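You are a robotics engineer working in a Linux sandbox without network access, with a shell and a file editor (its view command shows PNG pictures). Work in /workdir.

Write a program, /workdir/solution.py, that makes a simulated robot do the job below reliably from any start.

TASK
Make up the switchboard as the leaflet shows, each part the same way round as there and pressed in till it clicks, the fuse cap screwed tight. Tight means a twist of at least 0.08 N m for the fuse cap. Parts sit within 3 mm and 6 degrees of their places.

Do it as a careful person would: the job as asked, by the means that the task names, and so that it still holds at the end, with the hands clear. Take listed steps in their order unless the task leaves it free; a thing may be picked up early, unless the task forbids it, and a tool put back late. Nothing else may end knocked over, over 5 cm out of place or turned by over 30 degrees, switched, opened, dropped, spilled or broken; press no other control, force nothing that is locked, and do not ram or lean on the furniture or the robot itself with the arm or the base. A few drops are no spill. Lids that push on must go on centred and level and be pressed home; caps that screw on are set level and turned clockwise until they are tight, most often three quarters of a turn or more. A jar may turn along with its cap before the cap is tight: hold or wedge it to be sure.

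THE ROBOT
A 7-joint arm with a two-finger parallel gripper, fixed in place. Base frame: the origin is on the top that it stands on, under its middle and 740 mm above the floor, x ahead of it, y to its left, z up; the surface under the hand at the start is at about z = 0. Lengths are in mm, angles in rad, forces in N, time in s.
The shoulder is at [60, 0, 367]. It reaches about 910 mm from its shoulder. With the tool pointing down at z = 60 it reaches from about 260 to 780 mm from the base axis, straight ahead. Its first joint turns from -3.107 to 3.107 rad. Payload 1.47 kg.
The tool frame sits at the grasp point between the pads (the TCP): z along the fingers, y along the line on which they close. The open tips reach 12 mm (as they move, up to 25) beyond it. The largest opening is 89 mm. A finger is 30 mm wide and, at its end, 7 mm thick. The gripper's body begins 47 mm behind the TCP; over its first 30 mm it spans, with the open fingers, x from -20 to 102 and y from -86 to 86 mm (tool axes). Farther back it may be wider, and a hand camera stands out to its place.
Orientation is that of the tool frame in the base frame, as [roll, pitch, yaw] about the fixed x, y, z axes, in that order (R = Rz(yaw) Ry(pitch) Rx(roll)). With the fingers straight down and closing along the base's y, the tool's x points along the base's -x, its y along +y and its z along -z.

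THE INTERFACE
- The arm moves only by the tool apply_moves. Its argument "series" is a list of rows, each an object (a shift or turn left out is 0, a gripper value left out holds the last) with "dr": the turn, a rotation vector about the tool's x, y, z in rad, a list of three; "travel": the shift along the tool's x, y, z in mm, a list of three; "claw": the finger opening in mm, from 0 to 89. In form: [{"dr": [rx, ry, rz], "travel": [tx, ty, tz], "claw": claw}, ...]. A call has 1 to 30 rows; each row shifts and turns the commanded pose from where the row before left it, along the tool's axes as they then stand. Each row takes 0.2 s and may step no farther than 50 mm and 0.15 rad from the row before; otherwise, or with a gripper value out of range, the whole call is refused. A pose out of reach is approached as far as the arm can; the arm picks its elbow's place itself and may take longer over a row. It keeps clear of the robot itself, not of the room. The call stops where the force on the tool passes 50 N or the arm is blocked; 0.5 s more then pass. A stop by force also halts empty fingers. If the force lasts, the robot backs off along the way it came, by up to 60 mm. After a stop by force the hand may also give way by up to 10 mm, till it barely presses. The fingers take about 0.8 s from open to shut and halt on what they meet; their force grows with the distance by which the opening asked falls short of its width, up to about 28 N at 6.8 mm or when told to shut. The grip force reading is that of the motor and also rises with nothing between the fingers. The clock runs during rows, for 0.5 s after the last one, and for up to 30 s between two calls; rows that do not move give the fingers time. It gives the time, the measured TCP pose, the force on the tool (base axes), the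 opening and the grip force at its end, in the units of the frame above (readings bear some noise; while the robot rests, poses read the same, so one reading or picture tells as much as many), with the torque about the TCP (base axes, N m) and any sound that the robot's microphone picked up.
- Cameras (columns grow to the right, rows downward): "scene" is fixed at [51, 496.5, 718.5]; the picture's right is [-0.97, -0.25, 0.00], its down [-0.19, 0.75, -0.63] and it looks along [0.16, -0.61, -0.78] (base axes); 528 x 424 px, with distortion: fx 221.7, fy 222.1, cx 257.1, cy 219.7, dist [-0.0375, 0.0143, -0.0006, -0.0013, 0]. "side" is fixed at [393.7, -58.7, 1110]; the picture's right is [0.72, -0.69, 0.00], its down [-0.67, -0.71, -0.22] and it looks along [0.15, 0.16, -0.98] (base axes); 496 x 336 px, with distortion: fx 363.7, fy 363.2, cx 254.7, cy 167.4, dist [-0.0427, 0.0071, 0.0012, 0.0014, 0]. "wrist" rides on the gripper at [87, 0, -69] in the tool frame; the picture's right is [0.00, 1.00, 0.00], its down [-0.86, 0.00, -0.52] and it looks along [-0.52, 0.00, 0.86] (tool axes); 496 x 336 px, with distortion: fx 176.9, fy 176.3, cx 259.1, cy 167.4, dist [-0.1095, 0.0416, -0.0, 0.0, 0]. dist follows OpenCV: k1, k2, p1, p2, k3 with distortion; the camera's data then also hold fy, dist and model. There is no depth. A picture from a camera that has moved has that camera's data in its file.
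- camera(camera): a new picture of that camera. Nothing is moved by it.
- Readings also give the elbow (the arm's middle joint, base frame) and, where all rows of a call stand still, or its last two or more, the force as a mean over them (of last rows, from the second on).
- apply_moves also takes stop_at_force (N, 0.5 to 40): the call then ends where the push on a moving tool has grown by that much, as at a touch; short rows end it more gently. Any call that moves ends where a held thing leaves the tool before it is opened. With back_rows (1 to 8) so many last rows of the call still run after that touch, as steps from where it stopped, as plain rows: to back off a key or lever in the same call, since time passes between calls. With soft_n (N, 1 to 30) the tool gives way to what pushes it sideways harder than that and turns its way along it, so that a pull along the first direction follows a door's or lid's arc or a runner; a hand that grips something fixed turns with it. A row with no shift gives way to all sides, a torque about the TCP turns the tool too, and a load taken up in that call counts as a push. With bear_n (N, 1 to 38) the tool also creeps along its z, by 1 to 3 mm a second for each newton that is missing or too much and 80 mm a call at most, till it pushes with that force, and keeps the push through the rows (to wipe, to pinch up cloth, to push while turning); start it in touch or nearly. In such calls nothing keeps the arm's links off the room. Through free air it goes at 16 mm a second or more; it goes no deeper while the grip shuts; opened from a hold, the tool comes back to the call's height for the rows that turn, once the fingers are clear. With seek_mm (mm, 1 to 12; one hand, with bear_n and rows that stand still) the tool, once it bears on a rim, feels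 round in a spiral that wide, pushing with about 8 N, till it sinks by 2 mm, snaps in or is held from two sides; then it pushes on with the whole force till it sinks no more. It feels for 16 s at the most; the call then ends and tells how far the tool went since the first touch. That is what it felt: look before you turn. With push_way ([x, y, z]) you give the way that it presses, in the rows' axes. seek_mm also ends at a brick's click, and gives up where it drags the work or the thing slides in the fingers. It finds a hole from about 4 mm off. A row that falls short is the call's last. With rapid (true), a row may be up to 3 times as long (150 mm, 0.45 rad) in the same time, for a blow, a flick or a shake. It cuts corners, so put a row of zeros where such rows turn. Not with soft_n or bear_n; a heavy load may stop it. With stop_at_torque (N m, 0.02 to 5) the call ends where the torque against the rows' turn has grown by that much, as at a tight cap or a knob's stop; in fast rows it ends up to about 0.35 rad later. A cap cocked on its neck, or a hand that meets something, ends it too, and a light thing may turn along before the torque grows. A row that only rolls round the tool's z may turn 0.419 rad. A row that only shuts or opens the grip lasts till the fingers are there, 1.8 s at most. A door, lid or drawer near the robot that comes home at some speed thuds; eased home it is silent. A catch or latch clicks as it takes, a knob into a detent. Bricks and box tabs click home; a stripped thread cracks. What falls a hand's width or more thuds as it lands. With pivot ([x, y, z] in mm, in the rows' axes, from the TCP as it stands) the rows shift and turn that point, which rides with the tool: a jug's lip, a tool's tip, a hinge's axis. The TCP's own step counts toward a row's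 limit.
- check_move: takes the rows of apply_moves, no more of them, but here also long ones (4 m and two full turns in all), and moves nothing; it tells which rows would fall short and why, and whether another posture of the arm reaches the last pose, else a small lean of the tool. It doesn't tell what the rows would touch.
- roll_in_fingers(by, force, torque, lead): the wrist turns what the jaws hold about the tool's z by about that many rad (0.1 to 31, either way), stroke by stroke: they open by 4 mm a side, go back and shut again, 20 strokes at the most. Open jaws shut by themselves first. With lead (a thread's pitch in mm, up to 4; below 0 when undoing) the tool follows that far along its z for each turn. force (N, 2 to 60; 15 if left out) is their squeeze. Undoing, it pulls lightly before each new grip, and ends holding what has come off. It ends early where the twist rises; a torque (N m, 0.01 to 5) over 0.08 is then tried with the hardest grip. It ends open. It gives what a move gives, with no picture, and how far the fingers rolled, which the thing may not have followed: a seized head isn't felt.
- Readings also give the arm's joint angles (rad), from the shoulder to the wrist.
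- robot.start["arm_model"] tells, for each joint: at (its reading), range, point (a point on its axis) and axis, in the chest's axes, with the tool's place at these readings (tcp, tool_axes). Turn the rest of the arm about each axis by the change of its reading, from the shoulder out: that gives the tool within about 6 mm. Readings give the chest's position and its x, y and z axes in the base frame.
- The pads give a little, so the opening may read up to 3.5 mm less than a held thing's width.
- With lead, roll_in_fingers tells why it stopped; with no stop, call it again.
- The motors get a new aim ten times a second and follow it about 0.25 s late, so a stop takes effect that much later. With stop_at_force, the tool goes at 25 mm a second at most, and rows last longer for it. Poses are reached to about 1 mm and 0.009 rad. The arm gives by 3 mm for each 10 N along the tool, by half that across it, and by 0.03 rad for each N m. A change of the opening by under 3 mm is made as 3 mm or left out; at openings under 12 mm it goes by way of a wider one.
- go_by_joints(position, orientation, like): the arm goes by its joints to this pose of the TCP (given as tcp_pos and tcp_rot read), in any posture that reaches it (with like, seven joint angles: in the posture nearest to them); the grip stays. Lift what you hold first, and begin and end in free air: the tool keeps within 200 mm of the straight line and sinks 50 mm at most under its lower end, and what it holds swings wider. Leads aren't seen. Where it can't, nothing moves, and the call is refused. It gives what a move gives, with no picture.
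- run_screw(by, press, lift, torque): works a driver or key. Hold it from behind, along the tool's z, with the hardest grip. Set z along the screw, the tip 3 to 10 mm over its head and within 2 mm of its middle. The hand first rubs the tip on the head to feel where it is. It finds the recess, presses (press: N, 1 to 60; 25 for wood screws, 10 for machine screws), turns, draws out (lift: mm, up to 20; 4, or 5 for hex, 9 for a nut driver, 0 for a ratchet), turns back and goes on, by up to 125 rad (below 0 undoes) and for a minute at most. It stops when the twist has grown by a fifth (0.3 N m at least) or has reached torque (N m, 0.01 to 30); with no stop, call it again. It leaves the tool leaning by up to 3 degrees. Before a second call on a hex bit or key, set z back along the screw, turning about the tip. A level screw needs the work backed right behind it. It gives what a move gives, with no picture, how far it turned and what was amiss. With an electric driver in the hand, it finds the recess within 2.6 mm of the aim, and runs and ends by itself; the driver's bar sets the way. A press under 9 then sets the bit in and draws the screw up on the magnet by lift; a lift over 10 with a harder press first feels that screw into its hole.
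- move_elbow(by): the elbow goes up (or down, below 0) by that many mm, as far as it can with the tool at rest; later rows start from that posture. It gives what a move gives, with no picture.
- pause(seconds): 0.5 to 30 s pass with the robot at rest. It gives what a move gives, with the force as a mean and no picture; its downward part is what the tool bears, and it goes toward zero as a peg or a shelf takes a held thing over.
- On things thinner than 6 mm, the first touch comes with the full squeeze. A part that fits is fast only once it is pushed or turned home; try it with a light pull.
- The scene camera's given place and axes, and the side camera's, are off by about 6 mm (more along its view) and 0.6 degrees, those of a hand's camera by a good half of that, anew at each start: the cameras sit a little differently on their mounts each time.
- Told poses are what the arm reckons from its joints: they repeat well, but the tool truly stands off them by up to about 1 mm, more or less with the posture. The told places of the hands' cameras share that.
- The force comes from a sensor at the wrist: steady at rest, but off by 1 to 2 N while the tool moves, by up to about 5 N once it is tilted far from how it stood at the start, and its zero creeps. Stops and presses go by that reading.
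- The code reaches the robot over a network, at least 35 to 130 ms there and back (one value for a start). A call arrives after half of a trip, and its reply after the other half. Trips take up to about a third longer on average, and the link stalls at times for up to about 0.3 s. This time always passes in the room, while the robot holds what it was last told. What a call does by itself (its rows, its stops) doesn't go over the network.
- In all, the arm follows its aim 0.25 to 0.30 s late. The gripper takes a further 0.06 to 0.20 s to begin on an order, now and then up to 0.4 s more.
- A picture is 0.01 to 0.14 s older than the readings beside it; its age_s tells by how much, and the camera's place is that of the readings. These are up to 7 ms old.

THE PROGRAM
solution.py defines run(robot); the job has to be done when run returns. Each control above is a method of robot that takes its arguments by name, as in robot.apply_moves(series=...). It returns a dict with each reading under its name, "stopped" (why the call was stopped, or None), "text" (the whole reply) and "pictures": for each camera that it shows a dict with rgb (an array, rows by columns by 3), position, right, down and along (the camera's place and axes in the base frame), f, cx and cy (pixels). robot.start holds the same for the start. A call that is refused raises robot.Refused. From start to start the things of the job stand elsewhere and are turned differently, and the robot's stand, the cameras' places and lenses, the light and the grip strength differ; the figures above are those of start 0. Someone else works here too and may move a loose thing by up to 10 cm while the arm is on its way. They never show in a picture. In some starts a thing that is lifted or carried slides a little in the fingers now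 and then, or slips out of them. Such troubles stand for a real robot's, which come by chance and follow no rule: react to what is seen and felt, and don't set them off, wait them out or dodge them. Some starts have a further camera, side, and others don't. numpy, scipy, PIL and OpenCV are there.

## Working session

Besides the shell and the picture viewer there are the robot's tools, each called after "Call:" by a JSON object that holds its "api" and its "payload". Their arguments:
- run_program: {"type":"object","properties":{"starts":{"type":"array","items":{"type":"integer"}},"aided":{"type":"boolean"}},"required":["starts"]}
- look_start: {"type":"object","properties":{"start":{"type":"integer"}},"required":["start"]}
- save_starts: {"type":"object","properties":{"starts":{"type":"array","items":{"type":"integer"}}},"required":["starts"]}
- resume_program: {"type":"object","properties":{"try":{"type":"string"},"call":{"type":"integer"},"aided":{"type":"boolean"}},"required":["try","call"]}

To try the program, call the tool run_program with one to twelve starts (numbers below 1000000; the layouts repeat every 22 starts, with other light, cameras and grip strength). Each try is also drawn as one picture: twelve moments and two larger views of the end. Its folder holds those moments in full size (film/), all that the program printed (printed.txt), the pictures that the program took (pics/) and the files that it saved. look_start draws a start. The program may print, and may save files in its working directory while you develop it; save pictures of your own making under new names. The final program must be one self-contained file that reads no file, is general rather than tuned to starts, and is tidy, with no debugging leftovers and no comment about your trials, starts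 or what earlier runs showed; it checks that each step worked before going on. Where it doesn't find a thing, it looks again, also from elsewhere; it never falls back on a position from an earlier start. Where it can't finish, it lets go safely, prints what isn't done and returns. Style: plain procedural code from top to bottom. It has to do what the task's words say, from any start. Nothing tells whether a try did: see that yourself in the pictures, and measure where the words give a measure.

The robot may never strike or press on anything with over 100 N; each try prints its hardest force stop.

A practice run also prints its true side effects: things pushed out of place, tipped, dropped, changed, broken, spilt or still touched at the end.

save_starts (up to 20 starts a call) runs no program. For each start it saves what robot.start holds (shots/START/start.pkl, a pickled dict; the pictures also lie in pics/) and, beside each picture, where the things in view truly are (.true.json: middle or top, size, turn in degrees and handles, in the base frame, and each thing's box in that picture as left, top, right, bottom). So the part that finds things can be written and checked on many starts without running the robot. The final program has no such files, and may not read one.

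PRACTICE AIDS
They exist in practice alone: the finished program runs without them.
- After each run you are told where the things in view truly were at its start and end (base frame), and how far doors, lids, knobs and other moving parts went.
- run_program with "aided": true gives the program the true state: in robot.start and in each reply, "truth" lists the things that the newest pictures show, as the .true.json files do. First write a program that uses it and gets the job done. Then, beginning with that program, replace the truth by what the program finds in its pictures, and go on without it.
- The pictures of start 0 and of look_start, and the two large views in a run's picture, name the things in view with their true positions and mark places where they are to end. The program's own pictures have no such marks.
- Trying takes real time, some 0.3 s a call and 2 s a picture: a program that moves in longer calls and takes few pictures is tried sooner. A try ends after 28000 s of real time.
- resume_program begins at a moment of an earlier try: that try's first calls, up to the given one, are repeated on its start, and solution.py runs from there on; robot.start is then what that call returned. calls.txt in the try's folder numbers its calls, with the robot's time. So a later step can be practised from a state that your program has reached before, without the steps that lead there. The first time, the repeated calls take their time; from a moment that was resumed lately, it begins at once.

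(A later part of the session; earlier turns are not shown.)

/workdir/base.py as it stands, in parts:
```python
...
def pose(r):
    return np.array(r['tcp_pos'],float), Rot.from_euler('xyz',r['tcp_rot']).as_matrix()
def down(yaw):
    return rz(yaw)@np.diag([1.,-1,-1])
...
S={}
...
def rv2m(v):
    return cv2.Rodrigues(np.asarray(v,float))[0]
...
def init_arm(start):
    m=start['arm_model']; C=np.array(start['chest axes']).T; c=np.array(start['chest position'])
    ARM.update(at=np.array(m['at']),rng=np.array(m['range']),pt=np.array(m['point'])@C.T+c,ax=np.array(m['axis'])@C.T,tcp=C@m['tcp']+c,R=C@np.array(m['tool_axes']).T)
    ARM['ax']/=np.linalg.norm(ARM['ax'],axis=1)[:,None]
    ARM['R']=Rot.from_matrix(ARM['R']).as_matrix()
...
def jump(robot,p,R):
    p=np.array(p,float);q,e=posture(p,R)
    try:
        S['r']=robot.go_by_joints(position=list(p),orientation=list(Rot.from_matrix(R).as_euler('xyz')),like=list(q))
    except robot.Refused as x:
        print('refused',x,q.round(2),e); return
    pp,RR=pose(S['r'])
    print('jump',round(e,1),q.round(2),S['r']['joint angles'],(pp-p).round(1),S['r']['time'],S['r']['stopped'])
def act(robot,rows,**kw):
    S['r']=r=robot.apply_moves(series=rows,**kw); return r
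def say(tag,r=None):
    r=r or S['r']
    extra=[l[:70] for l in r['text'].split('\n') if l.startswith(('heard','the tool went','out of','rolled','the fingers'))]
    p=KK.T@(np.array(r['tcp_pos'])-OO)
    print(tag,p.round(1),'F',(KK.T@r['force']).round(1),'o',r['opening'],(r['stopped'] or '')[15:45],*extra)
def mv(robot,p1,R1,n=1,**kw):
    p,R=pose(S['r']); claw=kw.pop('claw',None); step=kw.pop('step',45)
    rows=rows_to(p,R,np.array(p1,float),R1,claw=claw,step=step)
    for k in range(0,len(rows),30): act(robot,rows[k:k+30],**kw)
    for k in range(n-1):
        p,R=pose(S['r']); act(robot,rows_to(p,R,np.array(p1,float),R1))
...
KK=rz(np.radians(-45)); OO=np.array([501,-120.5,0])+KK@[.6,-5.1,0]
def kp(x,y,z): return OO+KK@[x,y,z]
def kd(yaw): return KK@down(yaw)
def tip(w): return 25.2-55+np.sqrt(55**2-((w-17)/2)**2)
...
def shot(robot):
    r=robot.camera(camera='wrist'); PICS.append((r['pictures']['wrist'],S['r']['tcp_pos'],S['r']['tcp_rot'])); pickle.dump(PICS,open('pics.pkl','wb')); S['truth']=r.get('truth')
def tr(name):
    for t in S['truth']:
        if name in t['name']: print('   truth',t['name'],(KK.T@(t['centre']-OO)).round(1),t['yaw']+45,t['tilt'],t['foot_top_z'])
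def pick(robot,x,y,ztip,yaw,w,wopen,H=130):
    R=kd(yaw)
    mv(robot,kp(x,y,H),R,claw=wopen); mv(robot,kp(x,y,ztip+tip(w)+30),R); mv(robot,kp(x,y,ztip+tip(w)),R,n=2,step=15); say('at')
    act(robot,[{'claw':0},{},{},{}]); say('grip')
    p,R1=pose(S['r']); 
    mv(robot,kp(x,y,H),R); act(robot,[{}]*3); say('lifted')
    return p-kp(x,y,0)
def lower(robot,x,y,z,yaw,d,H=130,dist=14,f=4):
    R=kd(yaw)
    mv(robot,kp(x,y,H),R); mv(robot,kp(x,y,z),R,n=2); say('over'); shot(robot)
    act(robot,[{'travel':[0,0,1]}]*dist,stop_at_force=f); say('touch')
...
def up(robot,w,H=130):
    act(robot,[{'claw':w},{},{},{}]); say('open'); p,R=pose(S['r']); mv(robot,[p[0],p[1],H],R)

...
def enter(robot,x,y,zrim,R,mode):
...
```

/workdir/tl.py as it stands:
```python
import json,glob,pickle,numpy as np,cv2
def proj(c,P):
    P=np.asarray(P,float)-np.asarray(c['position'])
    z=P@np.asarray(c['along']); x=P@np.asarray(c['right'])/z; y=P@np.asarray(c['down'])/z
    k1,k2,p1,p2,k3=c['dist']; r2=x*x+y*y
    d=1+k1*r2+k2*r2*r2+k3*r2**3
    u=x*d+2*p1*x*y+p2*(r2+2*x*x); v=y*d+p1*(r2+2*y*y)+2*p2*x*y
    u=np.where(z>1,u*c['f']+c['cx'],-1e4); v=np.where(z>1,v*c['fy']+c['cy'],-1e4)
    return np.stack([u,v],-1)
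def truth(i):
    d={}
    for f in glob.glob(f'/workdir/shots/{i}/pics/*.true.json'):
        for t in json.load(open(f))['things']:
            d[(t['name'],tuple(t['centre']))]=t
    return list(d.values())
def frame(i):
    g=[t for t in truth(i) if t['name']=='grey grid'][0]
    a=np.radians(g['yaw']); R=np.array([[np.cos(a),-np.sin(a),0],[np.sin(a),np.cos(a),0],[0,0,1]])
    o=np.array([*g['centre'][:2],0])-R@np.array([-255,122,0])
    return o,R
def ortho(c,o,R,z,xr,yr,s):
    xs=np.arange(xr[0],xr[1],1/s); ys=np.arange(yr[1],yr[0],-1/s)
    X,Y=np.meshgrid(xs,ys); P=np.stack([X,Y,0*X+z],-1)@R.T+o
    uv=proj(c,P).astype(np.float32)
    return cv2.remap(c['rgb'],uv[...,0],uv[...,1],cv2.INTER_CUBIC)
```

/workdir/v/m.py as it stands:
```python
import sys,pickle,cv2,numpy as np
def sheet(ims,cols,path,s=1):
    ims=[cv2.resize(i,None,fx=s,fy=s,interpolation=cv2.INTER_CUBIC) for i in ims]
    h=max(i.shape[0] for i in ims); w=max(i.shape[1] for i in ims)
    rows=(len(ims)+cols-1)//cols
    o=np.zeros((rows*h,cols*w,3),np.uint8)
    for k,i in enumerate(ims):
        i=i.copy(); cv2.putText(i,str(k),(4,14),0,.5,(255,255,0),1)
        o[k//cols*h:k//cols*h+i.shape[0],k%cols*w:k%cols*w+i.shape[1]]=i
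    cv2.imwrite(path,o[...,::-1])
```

View /workdir/v/a.png

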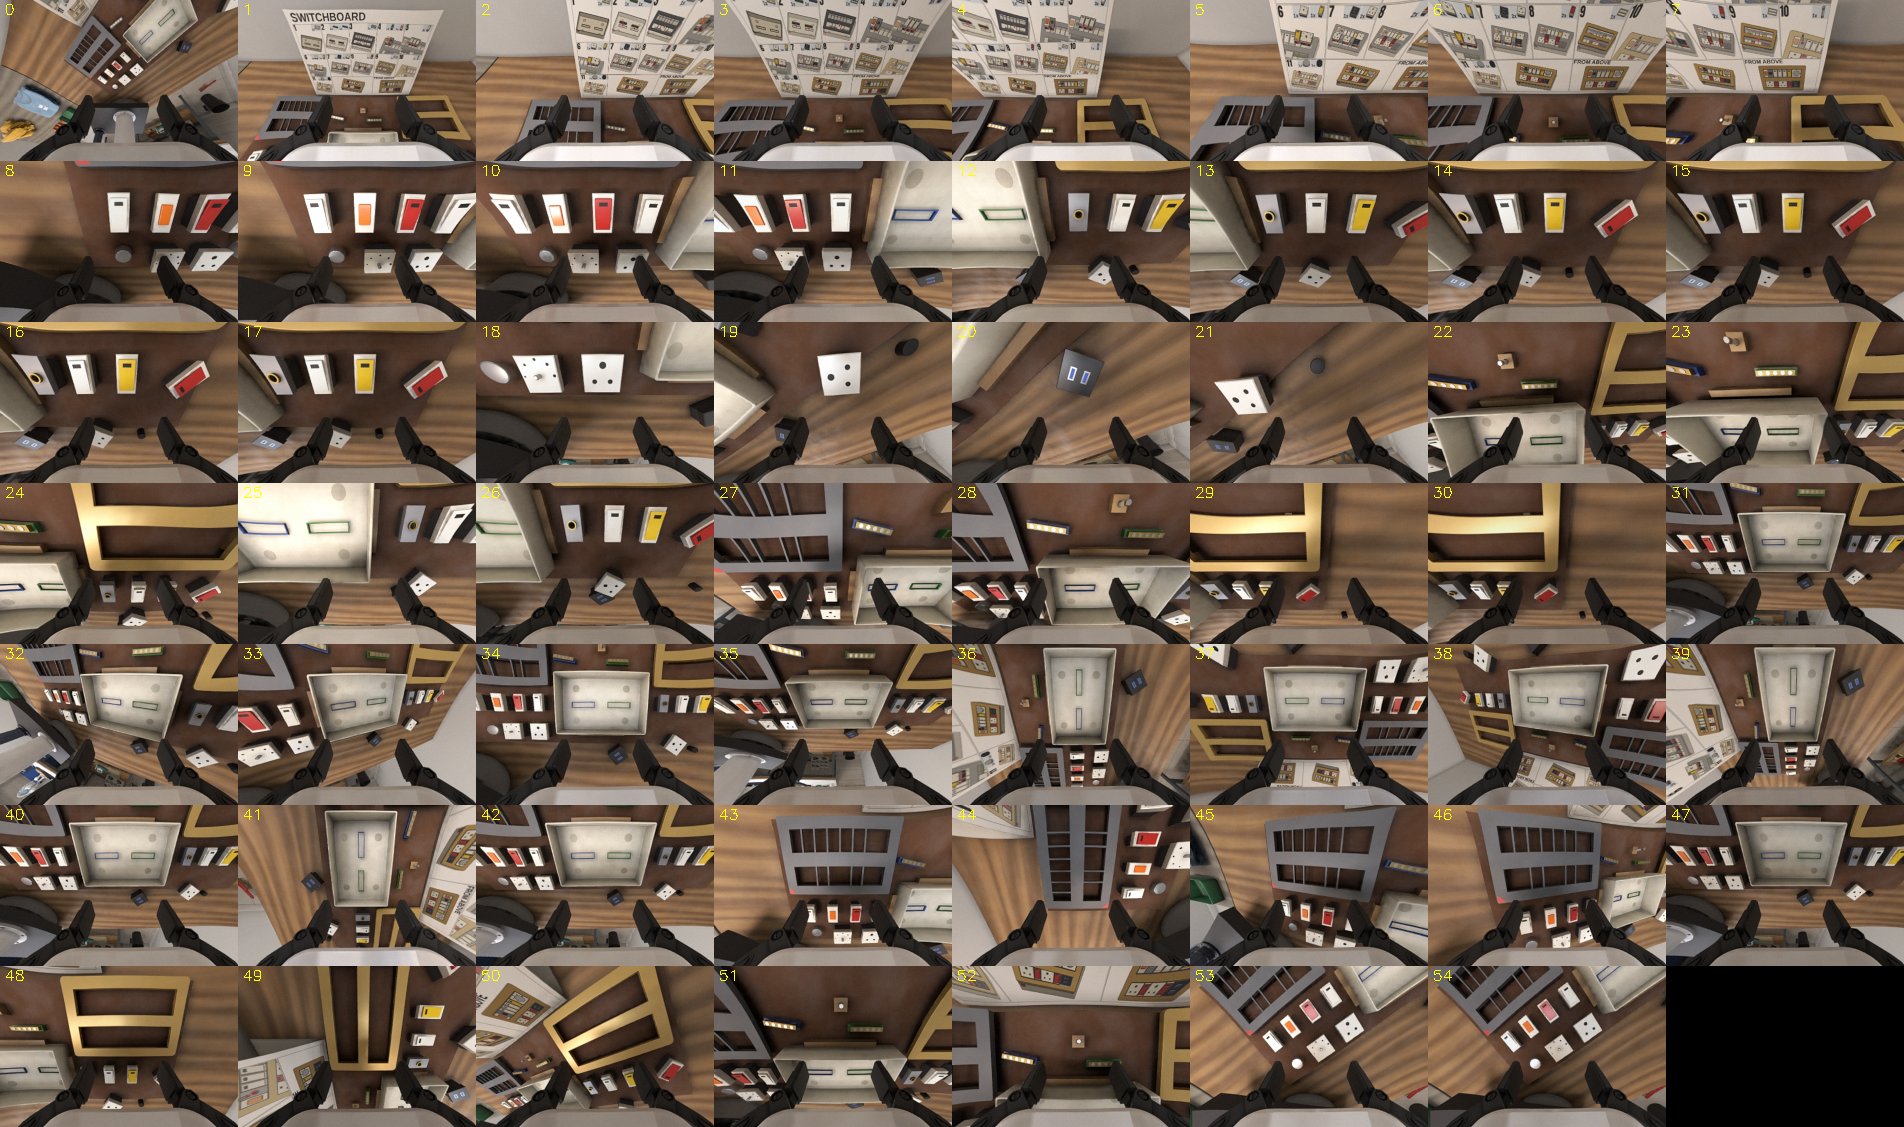

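```bash
cd /workdir && python -c "
import sys; sys.path.insert(0,'v')
from m import *
ims=[]
for r in ('005','006','007'):
    P=pickle.load(open(f'runs/{r}_start14/pics.pkl','rb'))
    for p in P: ims.append(p[0]['rgb'])
sheet([ims[5][100:210,160:330],ims[5][100:210,290:460],ims[7][30:140,150:320],ims[7][100:210,110:280],ims[18][50:160,0:170],ims[52][0:110,70:240],ims[20][50:160,180:350],ims[21][40:150,180:350],ims[12][50:160,200:370]],3,'v/a.png',3.8)
"
```

```text
(no output)
```

View /workdir/v/a.png

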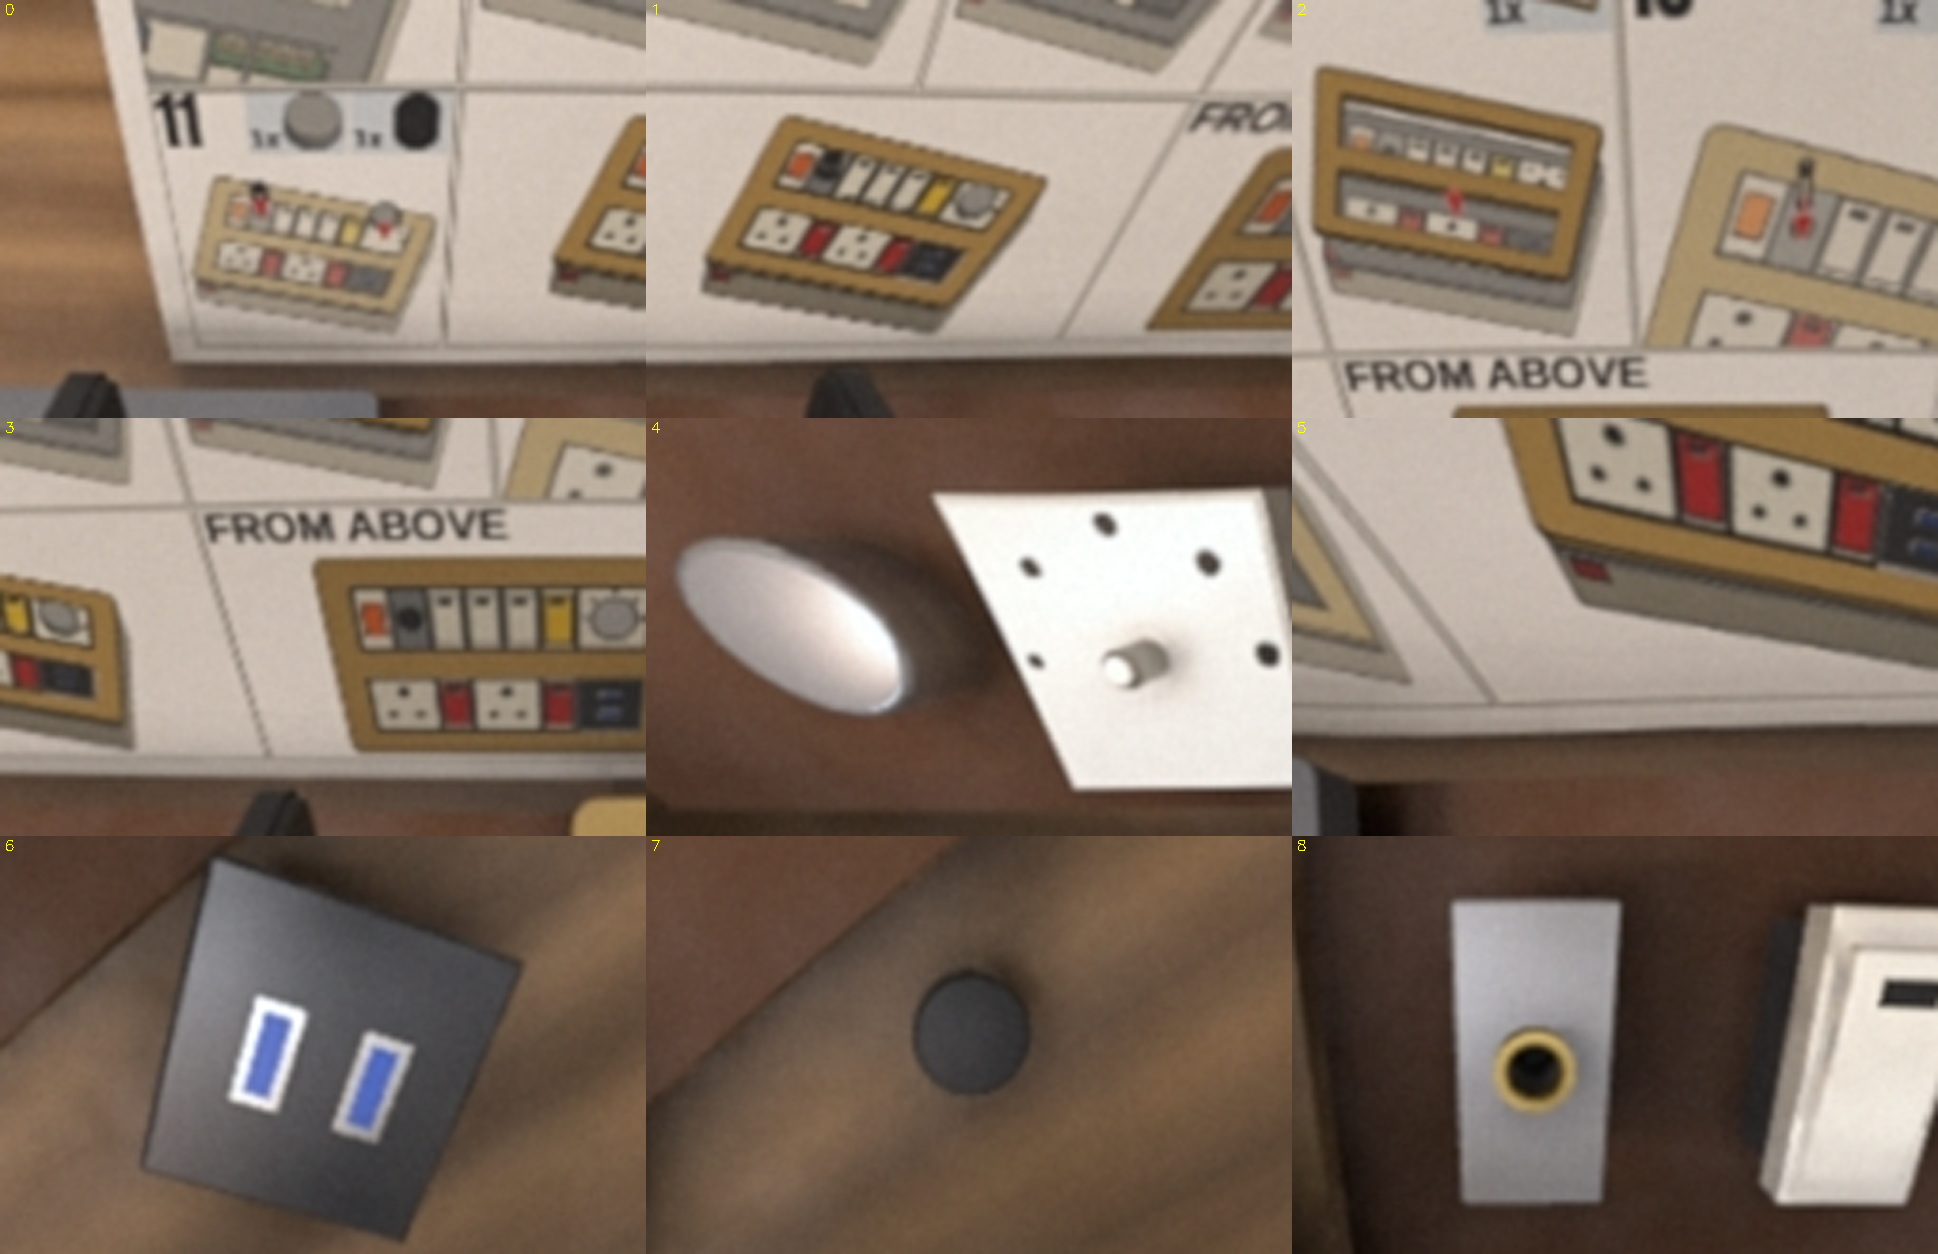

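```bash
cd /workdir && cat > exp.py <<'E'
def find(robot,name,x,y):
    mv(robot,kp(x,y,135),kd(0),claw=70); shot(robot)
    c=[(np.linalg.norm((KK.T@(t['centre']-OO))[:2]-[x,y]),i) for i,t in enumerate(S['truth']) if name in t['name']]
    t=S['truth'][min(c)[1]]; p=KK.T@(t['centre']-OO)
    return p[0],p[1],t['foot_top_z'][0],np.radians((t['yaw']+45+180)%360-180)
def thumb2(robot,x,y,ztop,yaw,w=0,fmax=30,zend=0):
    mv(robot,kp(x,y,ztop+25+6),kd(yaw),claw=w); act(robot,[{}]*3)
    act(robot,[{'travel':[0,0,1]}]*20,stop_at_force=3); print('thumb',end='')
    for k in range(24):
        F=pose(S['r'])[1].T@S['r']['force']
        r=act(robot,[{'travel':[.1*F[0],.1*F[1],1.5]},{}]); F=KK.T@r['force']
        print(' %.1f/%.0f,%.0f,%.0f'%(r['tcp_pos'][2]-tip(w),*F),'SNAP' if 'heard' in r['text'] else '',end='')
        if 'heard' in r['text'] or r['force'][2]>fmax: break
    print(); act(robot,[{'travel':[0,0,-25]}]*2)
def push2(robot,g,zend,fmax=26):
    for k in range(24):
        z=S['r']['tcp_pos'][2]-g
        if z<zend+.5: break
        F=pose(S['r'])[1].T@S['r']['force']
        r=act(robot,[{'travel':[.1*F[0],.1*F[1],min(z-zend,2)]},{}]); F=KK.T@r['force']
        print(' %.1f/%.0f,%.0f,%.0f'%(r['tcp_pos'][2]-g,*F),'SNAP' if 'heard' in r['text'] else '',end='')
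        if F[2]>fmax or 'heard' in r['text']: break
    print(); return 'heard' in S['r']['text']
def run(robot):
    S['r']=robot.start; init_arm(robot.start); P=np.pi/2
    jump(robot,[400,0,330],down(0))
    for name,x,y,tx in(('neutral',-99,122,-50),('earth',43,114,50)):
        x,y,z,a=find(robot,name,x,y); a=(a+P)%np.pi-P
        g=pick(robot,x,y,z+6,a,12,26); shot(robot)
        enter(robot,tx,0,g[2]-z+17.5,kd(0),'seek'); push2(robot,g[2]-z,10)
        up(robot,26); shot(robot); tr(name)
    g=pick(robot,-255,127-34,22,P,50,62); shot(robot)
    lower(robot,0,-34,22+tip(50)+42,P,g,dist=20)
    up(robot,62); thumb2(robot,0,0,66,0)
    for (name,x,y,tx,ty,off,zt,zend) in [('lamp',-271,5,-82.25,34,0,24,40),('holder',165,5,-58.75,34,5,24,40),('light',-324,5,-35.25,34,5,24,40),('light',-165,5,-11.75,34,5,24,40),('light',218,5,11.75,34,0,25,51),('bell',271,5,35.25,34,5,24,40),('fan',-247,-73,70.5,34,0,24,40),
        ('socket',-170,-73,-70.5,-34,0,24,40),('socket',217,-112,0,-34,0,24,40),('charger',52,-148,70.5,-34,0,24,40),('power',-218,5,-35.25,-34,0,25,51),('power',348,-1,35.25,-34,0,25,40)]:
        print('==',name,S['r']['time'])
        x,y,z,a=find(robot,name,x,y); fl=0
        if abs(a)>2: a-=np.sign(a)*np.pi; fl=1
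        g=pick(robot,x+off*np.cos(a),y+off*np.sin(a),z+zt,a,45,62); shot(robot)
        R=kd(0)
        if fl and name=='power': R=kd(np.pi); jump(robot,kp(200,0,220),kd(0)); jump(robot,kp(tx,ty,220),R)
        mv(robot,kp(tx+off,ty,135),R); shot(robot)
        enter(robot,tx+off,ty,g[2]-z+65,R,'seek'); s=push2(robot,g[2]-z,zend)
        up(robot,52); shot(robot); tr(name)
        if not s:
            if fl: jump(robot,kp(tx,ty,220),kd(0))
            thumb2(robot,tx,ty-(6 if name=='power' else 0),88,0,w=20 if name=='fan' else 0); shot(robot); tr(name)
    shot(robot); tr('')
    print('== plate',S['r']['time'])
    R=rv2m(KK@[0,-.12,0])@kd(0); z=27.5+tip(21.5); d=-40
    mv(robot,kp(255+d,127,130),R,claw=36); mv(robot,kp(255+d,127,z+15),R); mv(robot,kp(255+d,127,z),R,n=2); say('at')
    act(robot,[{'claw':0},{},{},{}]); say('grip'); mv(robot,kp(255+d,127,130),R); act(robot,[{}]*3); say('up'); shot(robot); tr('plate')
    mv(robot,kp(d,0,130),R); mv(robot,kp(d,0,z+55),R,n=2); shot(robot); tr('plate')
    act(robot,[{'travel':list(R.T@[0,0,-1])}]*20,stop_at_force=3); say('touch'); shot(robot); tr('plate')
    up(robot,28); shot(robot); tr('plate'); thumb2(robot,0,0,75,0,fmax=36); shot(robot); tr('plate')
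E
cat base.py exp.py > solution.py; sed -i "s/say('at')/None/; s/; say('grip')//; s/; say('lifted')//; s/; say('open')//" solution.py
```

```text
(no output)
```

Call:
{"api": "run_program", "payload": {"starts": [14], "aided": true}}

```text
start 14: the program ran to its end; ended at 641 s after 511 calls; force stops 0; side effects: none; picture: runs/014_start14/film.png
truly, at the start (base frame, mm): neutral bar middle [514.0, 32.0, 21.0], turned 124.0 degrees; earth bar middle [609.0, -74.0, 21.0], turned -45.0 degrees; grey grid middle [407.0, 146.0, 26.0], turned -45.0 degrees; indicator lamp middle [310.0, 71.0, 29.0], turned -45.0 degrees; fuse holder middle [618.0, -238.0, 30.0], turned -45.0 degrees; light switch middle [385.0, -4.0, 30.0], turned -45.0 degrees; light switch middle [272.0, 108.0, 30.0], turned -45.0 degrees; light switch middle [655.0, -275.0, 30.0], turned -45.0 degrees; bell push middle [693.0, -313.0, 30.0], turned -45.0 degrees; fan regulator middle [272.0, -1.0, 32.0], turned -45.0 degrees; socket module middle [326.0, -56.0, 28.0], turned -45.0 degrees; socket module middle [572.0, -357.0, 28.0], turned 14.0 degrees; charger module middle [430.0, -266.0, 16.0], turned 172.0 degrees; power switch middle [347.0, 33.0, 30.0], turned -45.0 degrees; power switch middle [743.0, -371.0, 30.0], turned 90.0 degrees; gold face plate middle [768.0, -215.0, 28.0], turned -45.0 degrees
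truly, at the end (base frame, mm): cartridge fuse middle [604.0, -19.0, 28.0], turned -45.0 degrees; neutral bar middle [463.0, -90.0, 25.0], turned 134.0 degrees; earth bar middle [534.0, -160.0, 25.0], turned -45.0 degrees; grey grid middle [498.0, -125.0, 59.0], turned -45.0 degrees; indicator lamp middle [464.0, -42.0, 60.0], turned -45.0 degrees; fuse holder middle [481.0, -59.0, 61.0], turned -45.0 degrees; light switch middle [514.0, -92.0, 62.0], turned -45.0 degrees; light switch middle [498.0, -76.0, 62.0], turned -45.0 degrees; light switch middle [531.0, -109.0, 62.0], turned -45.0 degrees; bell push middle [548.0, -125.0, 62.0], turned -45.0 degrees; fan regulator middle [572.0, -151.0, 63.0], turned -45.0 degrees; socket module middle [424.0, -99.0, 59.0], turned -45.0 degrees; socket module middle [474.0, -149.0, 59.0], turned -45.0 degrees; charger module middle [524.0, -199.0, 59.0], turned 135.0 degrees; power switch middle [450.0, -124.0, 62.0], turned -45.0 degrees; power switch middle [744.0, -371.0, 30.0], turned 90.0 degrees
 82.7/-3,-2,14  79.4/-2,-1,9  78.0/-1,-1,10 SNAP
   truth power switch [-34.9 -32.7  62. ] 0.0 2 [43.0, 81.0]
   truth power switch [ 3.484e+02 -2.000e-01  3.000e+01] 135.0 0 [12.0, 48.0]
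== power 542.7
jump 0.0 [-0.43  0.67  0.    1.4  -0.    1.07  0.35] [-0.429, 0.674, -0.003, 1.398, 0.007, 1.072, 0.351] [-0.2  0.3  0.3] 556.1 None
jump 0.0 [-0.38  0.15 -0.    2.19  0.    0.8  -2.73] [-0.449, 0.147, 0.072, 2.192, -0.01, 0.801, -2.723] [-0.5  0.1  0.4] 560.4 None
probe [ 35.5 -34.1 179. ] F [ 0.1 -0.8  0.3] o 0.0 
 58.2/-0,-1,0  55.9/0,-1,0  54.0/0,-1,0  51.9/-0,-1,-0  50.8/-0,-1,-0  48.6/-0,-1,-0  46.4/-1,-0,0  44.3/-0,-1,-0  42.2/-0,-1,-0  40.1/-1,-1,0 
   truth power switch [-34.9 -32.7  62. ] 0.0 2 [43.0, 81.0]
   truth power switch [ 3.484e+02 -2.000e-01  3.000e+01] 135.0 0 [12.0, 48.0]
jump 0.0 [-0.38  0.15  0.    2.19 -0.    0.8   0.41] [-0.354, 0.148, -0.023, 2.189, 0.002, 0.803, 0.412] [-0.1 -0.3  0.3] 585.3 None
thumb 75.2/-0,-1,3  75.1/-3,-2,7  75.1/-2,-2,8  75.1/-4,-3,13  75.1/-5,-2,15  75.0/-5,-2,18  75.0/-4,-3,20  75.0/-6,-4,24  75.0/-6,-4,26  75.0/-8,-3,30  75.0/-6,-3,31 
   truth power switch [-35.6 -33.4  62. ] 0.0 2 [43.0, 81.0]
   truth power switch [ 3.484e+02 -2.000e-01  3.000e+01] 135.0 0 [12.0, 48.0]
   truth cartridge fuse [  0.5 149.7  28. ] 0.0 0 [12.0, 44.0]
   truth neutral bar [-49.7   0.5  25. ] 179.0 0 [16.0, 34.0]
   truth earth bar [50.7  0.5 25. ] 0.0 0 [16.0, 34.0]
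   truth grey grid [ 0.5 -0.2 59. ] 0.0 0 [52.0, 65.0]
   truth indicator lamp [-82.3  34.4  60. ] 0.0 0 [43.0, 77.0]
   truth fuse holder [-58.2  34.4  61. ] 0.0 0 [43.0, 79.0]
   truth light switch [-11.6  34.4  62. ] 0.0 1 [44.0, 80.0]
   truth light switch [-34.9  35.2  62. ] 0.0 0 [44.0, 80.0]
   truth light switch [12.5 34.4 62. ] -1.0 3 [43.0, 81.0]
   truth bell push [35.1 34.4 62. ] 0.0 0 [44.0, 80.0]
   truth fan regulator [70.5 34.4 63. ] 0.0 0 [43.0, 83.0]
   truth socket module [-70.3 -34.1  59. ] 0.0 0 [43.0, 75.0]
   truth socket module [  0.5 -34.1  59. ] 0.0 0 [43.0, 75.0]
   truth charger module [ 70.5 -33.4  59. ] 180.0 0 [43.0, 75.0]
   truth power switch [-35.6 -33.4  62. ] 0.0 2 [43.0, 81.0]
   truth power switch [ 3.484e+02 -2.000e-01  3.000e+01] 135.0 0 [12.0, 48.0]
== plate 606.7
up [215.1 126.9 129.9] F [-0.2 -0.8 -0.8] o 21.1 
touch [-39.8   0.8 104.8] F [-0.3 -0.4 -1. ] o 21.1 6: the force on the tool chang
thumb 74.3/-0,-0,2  74.2/-2,-2,7  74.2/-2,-1,8  74.3/-3,-2,12  74.3/-3,-2,14  74.2/-4,-3,19  74.2/-4,-2,20  73.7/-4,-2,22 SNAP
```

```bash
cd /workdir && python - <<'E'
L=open('runs/014_start14/printed.txt').read().split('\n')
for l in L[:230]:
    if l.startswith('   truth') : continue
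    print(l[:330])
    if l.startswith('== power 542'): break
E
```

```text
jump 0.0 [ 0.   -0.45 -0.    2.46  0.    1.13  0.  ] [0.0, -0.445, 0.0, 2.461, 0.0, 1.124, 0.002] [ 0.1 -0.  -0.1] 3.6 None
probe [-50.2   0.1  48.2] F [-0.2 -0.1  0.6] o 12.0 5: the force on the tool chang
seek 17s [-0.14, 0.56, 3.14] [-50.7  -1.1  48.1] F [0.9 1.9 4.6] o 12.0  the tool went since the first touch: [-1.5, -0.6, 0.1]
 17.1/-1,2,10  16.9/-2,-1,15  15.9/-4,0,18 SNAP
probe [49.5 -0.3 48.2] F [-0.3  0.4 -0.2] o 12.0 4: the force on the tool chang
seek 17s [0.11, 0.49, 3.2] [48.8  0.4 48.2] F [ 0.6 -1.2  3.5] o 12.0  the tool went since the first touch: [-0.1, 1.0, 0.2]
 17.2/0,-2,7  17.0/-2,-2,11  16.9/-4,-3,16  16.0/-4,-4,18 SNAP
over [ -0.1 -36.3  85.6] F [-0.3 -0.  -1.5] o 49.9 
touch [ -0.2 -36.2  82.6] F [0.1 0.7 1.3] o 49.9 5: the force on the tool chang
thumb 68.4/-0,0,2  68.2/-2,-0,7  68.1/-2,0,8  68.0/-4,-0,13  67.7/-2,-0,13  67.7/-4,-1,16  67.6/-4,-2,20  67.6/-5,-2,22  67.6/-4,-3,24  67.5/-6,-4,29  67.5/-5,-2,30  67.5/-7,-4,34 
== lamp 126.2
probe [-82.5  33.8 107.5] F [-0.6 -0.   1.2] o 44.9 
 58.6/-1,-0,3  57.6/-1,-1,4  55.3/-0,0,3  53.5/-0,1,3  51.2/-0,-1,5  50.7/-1,-0,7  50.0/-2,-1,9  49.2/-3,-1,13  46.0/-1,-1,10  44.8/-1,-1,10  43.4/-2,-2,12 SNAP
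== holder 159.8
probe [-53.4  34.1 107.9] F [0.2 0.1 0.1] o 44.9 
 58.4/0,0,0  57.0/-0,0,1  55.3/0,0,3  53.1/0,-0,2  52.2/-0,-0,3  50.8/-1,-0,6  50.2/-0,-1,8  48.6/-1,-1,10  47.7/-2,-1,12  45.1/-2,-0,10  43.7/-1,-0,11 SNAP
== light 193.6
probe [-30.3  34.2 107.6] F [0.1 0.2 0.1] o 44.9 
 58.9/-0,0,2  57.8/-1,-0,4  55.4/1,0,3  53.0/-0,0,3  52.2/1,0,3  51.3/-1,-0,7  50.7/-1,-0,9  49.4/-2,-1,11  48.8/-3,-1,14  44.9/-0,-0,10 SNAP
== light 226.1
probe [ -6.9  34.2 107.7] F [-0.2  0.2 -0.1] o 44.9 
 58.8/-1,-0,2  58.0/-1,-0,4  55.1/-1,1,3  53.1/-1,0,3  51.8/-1,-0,4  51.0/-3,-1,7  50.5/-4,-0,10  49.8/-3,-1,12  49.1/-4,-1,14  45.2/-1,-1,10 SNAP
== light 257.2
probe [ 11.4  34.1 107.6] F [-0.6 -0.  -0.3] o 45.1 
 59.2/-1,-0,3  58.1/-2,-0,4  55.7/-0,-0,3  53.9/-0,-0,3  52.0/-1,-1,4  51.9/-2,-1,6  51.7/-2,-1,8  51.7/-2,-0,8  51.5/-3,-1,10  51.5/-1,-1,10  51.3/-2,-1,11 
thumb 86.2/-1,0,2  86.1/-1,-1,6  85.9/-2,-1,7  85.3/-3,-1,10  84.8/-4,-1,12  84.5/-3,-1,12  83.7/-3,-1,15  83.2/-4,-1,16  79.8/-1,-0,12  79.4/-2,-0,14  79.3/-3,-1,16  78.9/-4,-2,20  78.9/-4,-3,22  78.8/-5,-4,26  78.4/-5,-5,27 SNAP
== bell 316.2
probe [ 40.7  33.8 108.9] F [-0.   0.1 -0.6] o 44.9 
 59.0/-0,0,0  57.7/-1,0,2  56.7/-1,-0,4  53.3/-1,1,2  51.6/-0,-0,3  50.7/-2,-0,5  50.3/-1,-1,7  49.3/-3,-1,10  48.8/-4,-1,12  48.4/-4,-1,15  43.6/-1,-0,10 SNAP
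== fan 351.2
probe [ 70.4  33.8 107.6] F [-0.6  0.6 -0.9] o 44.9 
 58.0/-1,1,-0  55.8/-0,-1,-1  53.6/-1,-0,-1  51.5/-0,0,-0  50.2/-1,0,-1  47.7/-0,0,-0  45.3/-0,0,-1  44.2/-0,0,-0  44.1/-1,-1,3  44.0/-2,-2,7  43.9/-4,-1,11  43.8/-4,-2,14  43.7/-6,-3,18  42.8/-6,-4,20 SNAP
== socket 389.2
probe [-70.2 -33.6 110.7] F [-0.2 -0.4 -0.7] o 44.9 7: the force on the tool chang
seek 9s [-1.37, 0.18, 2.33] [-69.8 -34.9  92.5] F [-1.2  0.8  0.4] o 44.9 2: it sank and bears again, or the tool went since the first touch: [-0.9, -1.1, 0.1]
 44.2/-2,-0,5  44.1/-4,-1,10  44.0/-5,-2,15  43.9/-6,-1,17  42.7/-6,-2,20 SNAP
== socket 424.8
probe [ -0.2 -33.9 107.1] F [-0.1 -0.2 -1. ] o 44.9 
 59.1/-0,-0,-1  56.7/-0,0,-1  54.4/-0,-1,-1  52.2/-0,-0,-1  51.0/-0,-0,-1  48.6/-0,-0,-1  46.4/0,-0,-1  44.4/0,-0,-1  44.4/-1,-0,4  44.4/-1,-1,6  44.3/-3,-2,11  44.2/-5,-2,15  43.2/-5,-2,17 SNAP
== charger 461.7
probe [ 70.7 -33.9 107.6] F [-0.3 -0.6 -0.5] o 45.1 
 57.8/-0,-1,-0  55.5/-0,-0,-1  54.0/0,-0,-1  51.7/-0,-0,-0  49.5/-1,-0,-0  48.2/-1,-0,-0  45.5/0,0,-1  44.2/0,-0,1  44.2/0,-1,4  44.1/-1,-1,7  44.0/-3,-1,12  44.0/-4,-2,15  43.1/-6,-2,18 SNAP
== power 497.3
probe [-35.4 -33.5 111.8] F [-0.1 -1.  -0.1] o 44.9 6: the force on the tool chang
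seek 3s [-1.75, -0.22, 2.62] [-36.  -33.6 105.1] F [ 0.1 -0.1  0.5] o 44.9 2: it sank and bears again, or the tool went since the first touch: [-0.5, 0.4, -6.4]
 56.6/-2,-1,5  53.7/-1,-1,3  51.9/-1,-1,3  51.2/-1,-0,4 
thumb 85.3/-1,-1,3  84.8/-2,-2,6  84.2/-2,-2,8  83.6/-3,-1,10  83.1/-4,-2,12  82.7/-3,-2,14  79.4/-2,-1,9  78.0/-1,-1,10 SNAP
== power 542.7
```

View /workdir/runs/014_start14/film.png

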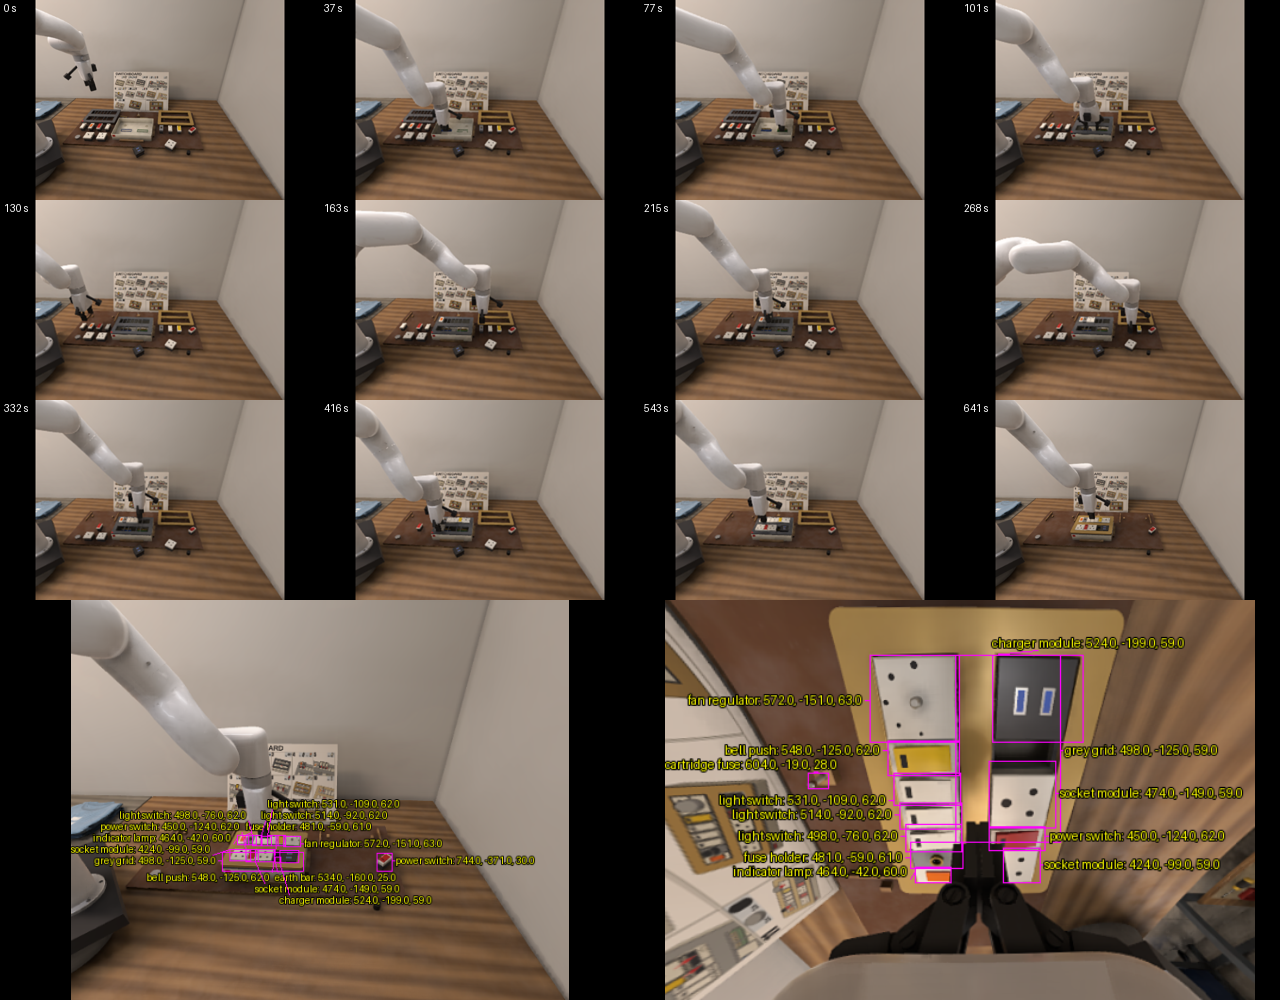

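```bash
cd /workdir && mkdir -p dev && cat > dev/gather.py <<'E'
import pickle
import cv2
import numpy as np
from scipy.spatial.transform import Rotation

NOW = {}
ARM = {}
UP = np.array([0., 0., 1.])
def turn(v): return cv2.Rodrigues(np.asarray(v, float))[0]
def turn_of(M): return Rotation.from_matrix(M).as_rotvec()
def down(yaw): return turn(UP * yaw) @ np.diag([1., -1., -1.])
def read_arm(start):
    m = start['arm_model']; C = np.array(start['chest axes']).T; c = np.array(start['chest position'])
    ax = np.array(m['axis']) @ C.T
    ARM.update(at=np.array(m['at']), range=np.array(m['range']), point=np.array(m['point']) @ C.T + c,
               axis=ax / np.linalg.norm(ax, axis=1)[:, None], tcp=C @ m['tcp'] + c,
               axes=Rotation.from_matrix(C @ np.array(m['tool_axes']).T).as_matrix())
    ARM['shoulder'] = forward(np.zeros(7))[2][0]
def forward(q):
    R, t, points, axes = np.eye(3), np.zeros(3), [], []
    for point, axis, angle in zip(ARM['point'], ARM['axis'], q - ARM['at']):
        points.append(R @ point + t); axes.append(R @ axis)
        Q = turn(axis * angle); t = t + R @ (point - Q @ point); R = R @ Q
    return R @ ARM['tcp'] + t, R @ ARM['axes'], np.array(points), np.array(axes)
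FREE = [0, 1, 3, 4, 5, 6]
def joints_for(p, R, seed=None):
    az = np.arctan2(p[1] - ARM['shoulder'][1], p[0] - ARM['shoulder'][0])
    if seed is None:
        spin = np.arctan2(R[1, 0] - R[0, 1] * -1, R[0, 0] - R[1, 1])
        seed = [az, 0.2, 0, 1.8, 0, 1.2, (az - spin + np.pi) % (2 * np.pi) - np.pi]
    q = np.array(seed, float)
    for _ in range(30):
        t, M, points, axes = forward(q)
        e = np.r_[(p - t) / 300, turn_of(R @ M.T)]
        if np.linalg.norm(e) < 1e-3: return q
        J = np.vstack([np.cross(axes, t - points).T / 300, axes.T])[:, FREE]
        dq = np.linalg.solve(J.T @ J + 1e-3 * np.eye(6), J.T @ e)
        q[FREE] += dq * min(1, 0.5 / abs(dq).max())
        q = np.clip(q, ARM['range'][:, 0] + .12, ARM['range'][:, 1] - .12)
    return None
def view_pose(target, dist, spin=0.):
    az = np.arctan2(target[1] - ARM['shoulder'][1], target[0] - ARM['shoulder'][0])
    out = np.array([np.cos(az), np.sin(az), 0])
    for lean in (0, .2, -.2, .4, -.4, .6, .8, 1.):
        R = turn(np.cross(out, UP) * lean) @ down(az + spin)
        p = target - R @ (np.array([87, 0, -69]) + dist * np.array([-.24, 0, .97]))
        q = joints_for(p, R)
        if q is not None and q[3] > .7 and np.hypot(p[0], p[1]) > 230: return p, R, q
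def run(robot):
    read_arm(robot.start); pics = []
    g = [t for t in robot.start['truth'] if t['name'] == 'grey grid'][0]
    K = turn(UP * np.radians(g['yaw'])); O = np.array([*g['centre'][:2], 0]) - K @ [-255, 127, 0]
    def look(tag, target, dist, spin=0.):
        v = view_pose(np.array(target, float), dist, spin)
        if v is None: print(tag, 'no pose'); return
        p, R, q = v
        try: r = robot.go_by_joints(position=list(p), orientation=list(Rotation.from_matrix(R).as_euler('xyz')), like=list(q))
        except robot.Refused as x: print(tag, 'refused', x, q.round(2)); return
        c = robot.camera(camera='wrist')
        pics.append(dict(tag=tag, pic=c['pictures']['wrist'], tcp_pos=r['tcp_pos'], tcp_rot=r['tcp_rot'], truth=c.get('truth'), opening=r['opening'], q=r['joint angles']))
        if r['stopped']: print(tag, r['stopped'])
        return c
    look('over', [430, 0, 0], 540)
    for s in (-1.5, 0, 1.5): look('box', O + [0, 0, 40], 260, s)
    for x, y in ((0, 140), (-260, 100), (-380, -60), (-200, -90), (0, -140), (200, -90), (380, -60), (260, 100)):
        look('survey', O + K @ [x, y, 25], 290)
    T = [t for t in robot.start['truth'] if 'grid' not in t['name'] and 'plate' not in t['name']]
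    T.sort(key=lambda t: -t['tilt'] - .01 * abs((t['yaw'] - g['yaw'] + 180) % 360 - 180))
    for t in T[:2]: look('close ' + t['name'], t['centre'], 225, .8)
    pickle.dump(dict(pics=pics, K=K, O=O, start=robot.start), open('pics.pkl', 'wb'))
    print(len(pics), pics[-1]['q'])
E
cat > dev/t1.py <<'E'
import sys,pickle,time; sys.path.insert(0,'dev')
from gather import *
from tl import frame
for i in (0,3,9,12,14,21):
    st=pickle.load(open(f'shots/{i}/start.pkl','rb')); read_arm(st); o,K=frame(i); O=o+K@[0,-5,0]
    print(i,ARM['shoulder'].round(),O.round())
    t=time.time()
    for tg,d,s in [([430,0,0],540,0)]+[(O+[0,0,40],260,s) for s in(-1.5,0,1.5)]+[(O+K@[x,y,25],290,0) for x,y in ((0, 140), (-260, 100), (-380, -60), (-200, -90), (0, -140), (200, -90), (380, -60), (260, 100))]:
        v=view_pose(np.array(tg,float),d,s)
        print('  ',np.round(tg), None if v is None else (v[0].round(),round(np.arccos(-v[1][2,2].clip(-1,1)),2),v[2].round(2))) if i in(3,21) or v is None else 0
    print(time.time()-t)
E
PYTHONPATH=. python dev/t1.py
```

```text
Traceback (most recent call last):
  File "/workdir/dev/t1.py", line 2, in <module>
    from gather import *
  File "/workdir/dev/gather.py", line 2, in <module>
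    import cv2
ModuleNotFoundError: No module named 'cv2'
```

```bash
cd /workdir && echo $PYTHONPATH; sed -i "s#sys.path.insert(0,'dev')#sys.path[:0]=['dev','.']#" dev/t1.py; python dev/t1.py
```

```text
0 [ 60.  -0. 367.] [490. 214.   0.]
0.06607961654663086
3 [ 60.  -0. 367.] [ 264. -340.    0.]
   [430   0   0] (array([473.,   0., 455.]), np.float64(0.0), array([ 0.  , -0.22,  0.  ,  1.91, -0.  ,  1.45, -0.  ]))
   [ 264. -340.   40.] (array([ 284., -326.,  223.]), np.float64(0.0), array([-0.97, -0.09,  0.  ,  2.47, -0.  ,  0.76,  1.56]))
   [ 264. -340.   40.] (array([ 251., -319.,  223.]), np.float64(0.0), array([-1.03, -0.17,  0.  ,  2.55, -0.  ,  0.76, -0.  ]))
   [ 264. -340.   40.] (array([ 242., -351.,  223.]), np.float64(0.0), array([-1.09, -0.09,  0.  ,  2.47, -0.  ,  0.76, -1.56]))
   [ 404. -340.   25.] (array([ 392., -328.,  237.]), np.float64(0.0), array([-0.78,  0.1 ,  0.  ,  2.19, -0.  ,  0.85, -0.  ]))
   [364. -80.  25.] (array([347., -76., 237.]), np.float64(0.0), array([-0.26, -0.48,  0.  ,  2.77, -0.  ,  0.85, -0.  ]))
   [204.  40.  25.] (array([228.,  47., 237.]), np.float64(0.2), array([ 0.27, -0.85,  0.  ,  2.95, -0.  ,  1.24, -0.  ]))
   [ 174. -140.   25.] (array([ 190., -159.,  237.]), np.float64(0.2), array([-0.89, -0.69,  0.  ,  2.87, -0.  ,  1.16, -0.  ]))
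   [ 124. -340.   25.] (array([ 121., -323.,  237.]), np.float64(0.0), array([-1.39, -0.35,  0.  ,  2.67, -0.  ,  0.82, -0.  ]))
   [ 174. -540.   25.] (array([ 170., -523.,  237.]), np.float64(0.0), array([-1.36,  0.31,  0.  ,  1.92, -0.  ,  0.92, -0.  ]))
   [ 204. -720.   25.] (array([ 192., -662.,  230.]), np.float64(0.2), array([-1.37,  0.65,  0.  ,  1.47,  0.  ,  0.82, -0.  ]))
   [ 364. -600.   25.] (array([ 356., -584.,  237.]), np.float64(0.0), array([-1.1 ,  0.73,  0.  ,  1.26, -0.  ,  1.16, -0.  ]))
0.049317121505737305
9 [ 60.   0. 367.] [428. -54.   0.]
0.03706717491149902
12 [ 60.   0. 367.] [ 360. -264.    0.]
0.04012942314147949
14 [ 60.  -0. 367.] [ 498. -124.    0.]
0.03176069259643555
21 [ 60.   0. 367.] [490. 264.   0.]
   [430   0   0] (array([473.,  -0., 455.]), np.float64(0.0), array([ 0.  , -0.22,  0.  ,  1.91,  0.  ,  1.45, -0.  ]))
   [490. 264.  40.] (array([476., 284., 223.]), np.float64(0.0), array([ 0.6 ,  0.24,  0.  ,  2.06, -0.  ,  0.84,  1.55]))
   [490. 264.  40.] (array([469., 251., 223.]), np.float64(0.0), array([ 0.55,  0.17,  0.  ,  2.15, -0.  ,  0.82, -0.  ]))
   [490. 264.  40.] (array([501., 242., 223.]), np.float64(0.0), array([ 0.5 ,  0.24,  0.  ,  2.06, -0.  ,  0.84, -1.55]))
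   [490. 404.  25.] (array([477., 392., 237.]), np.float64(0.0), array([ 0.75,  0.43,  0.  ,  1.74,  0.  ,  0.98, -0.  ]))
   [230. 364.  25.] (array([223., 348., 237.]), np.float64(0.0), array([ 1.13, -0.15,  0.  ,  2.49, -0.  ,  0.81, -0.  ]))
   [110. 204.  25.] (array([116., 228., 237.]), np.float64(0.2), array([ 1.33, -0.55,  0.  ,  2.78, -0.  ,  1.1 , -0.  ]))
   [290. 174.  25.] (array([276., 164., 237.]), np.float64(0.0), array([ 0.65, -0.59,  0.  ,  2.84, -0.  ,  0.89, -0.  ]))
   [490. 124.  25.] (array([473., 119., 237.]), np.float64(0.0), array([ 0.28, -0.01,  0.  ,  2.33, -0.  ,  0.82, -0.  ]))
   [690. 174.  25.] (array([673., 169., 237.]), np.float64(0.0), array([ 0.27,  0.65,  0.  ,  1.38,  0.  ,  1.11, -0.  ]))
   [870. 204.  25.] (array([774., 180., 214.]), np.float64(0.4), array([ 0.25,  0.78,  0.  ,  1.39,  0.  ,  0.58, -0.  ]))
   [750. 364.  25.] (array([698., 336., 230.]), np.float64(0.2), array([ 0.49,  0.84,  0.  ,  1.15,  0.  ,  0.95, -0.  ]))
0.04941844940185547
```

```bash
cd /workdir && cp dev/gather.py solution.py
```

```text
(no output)
```

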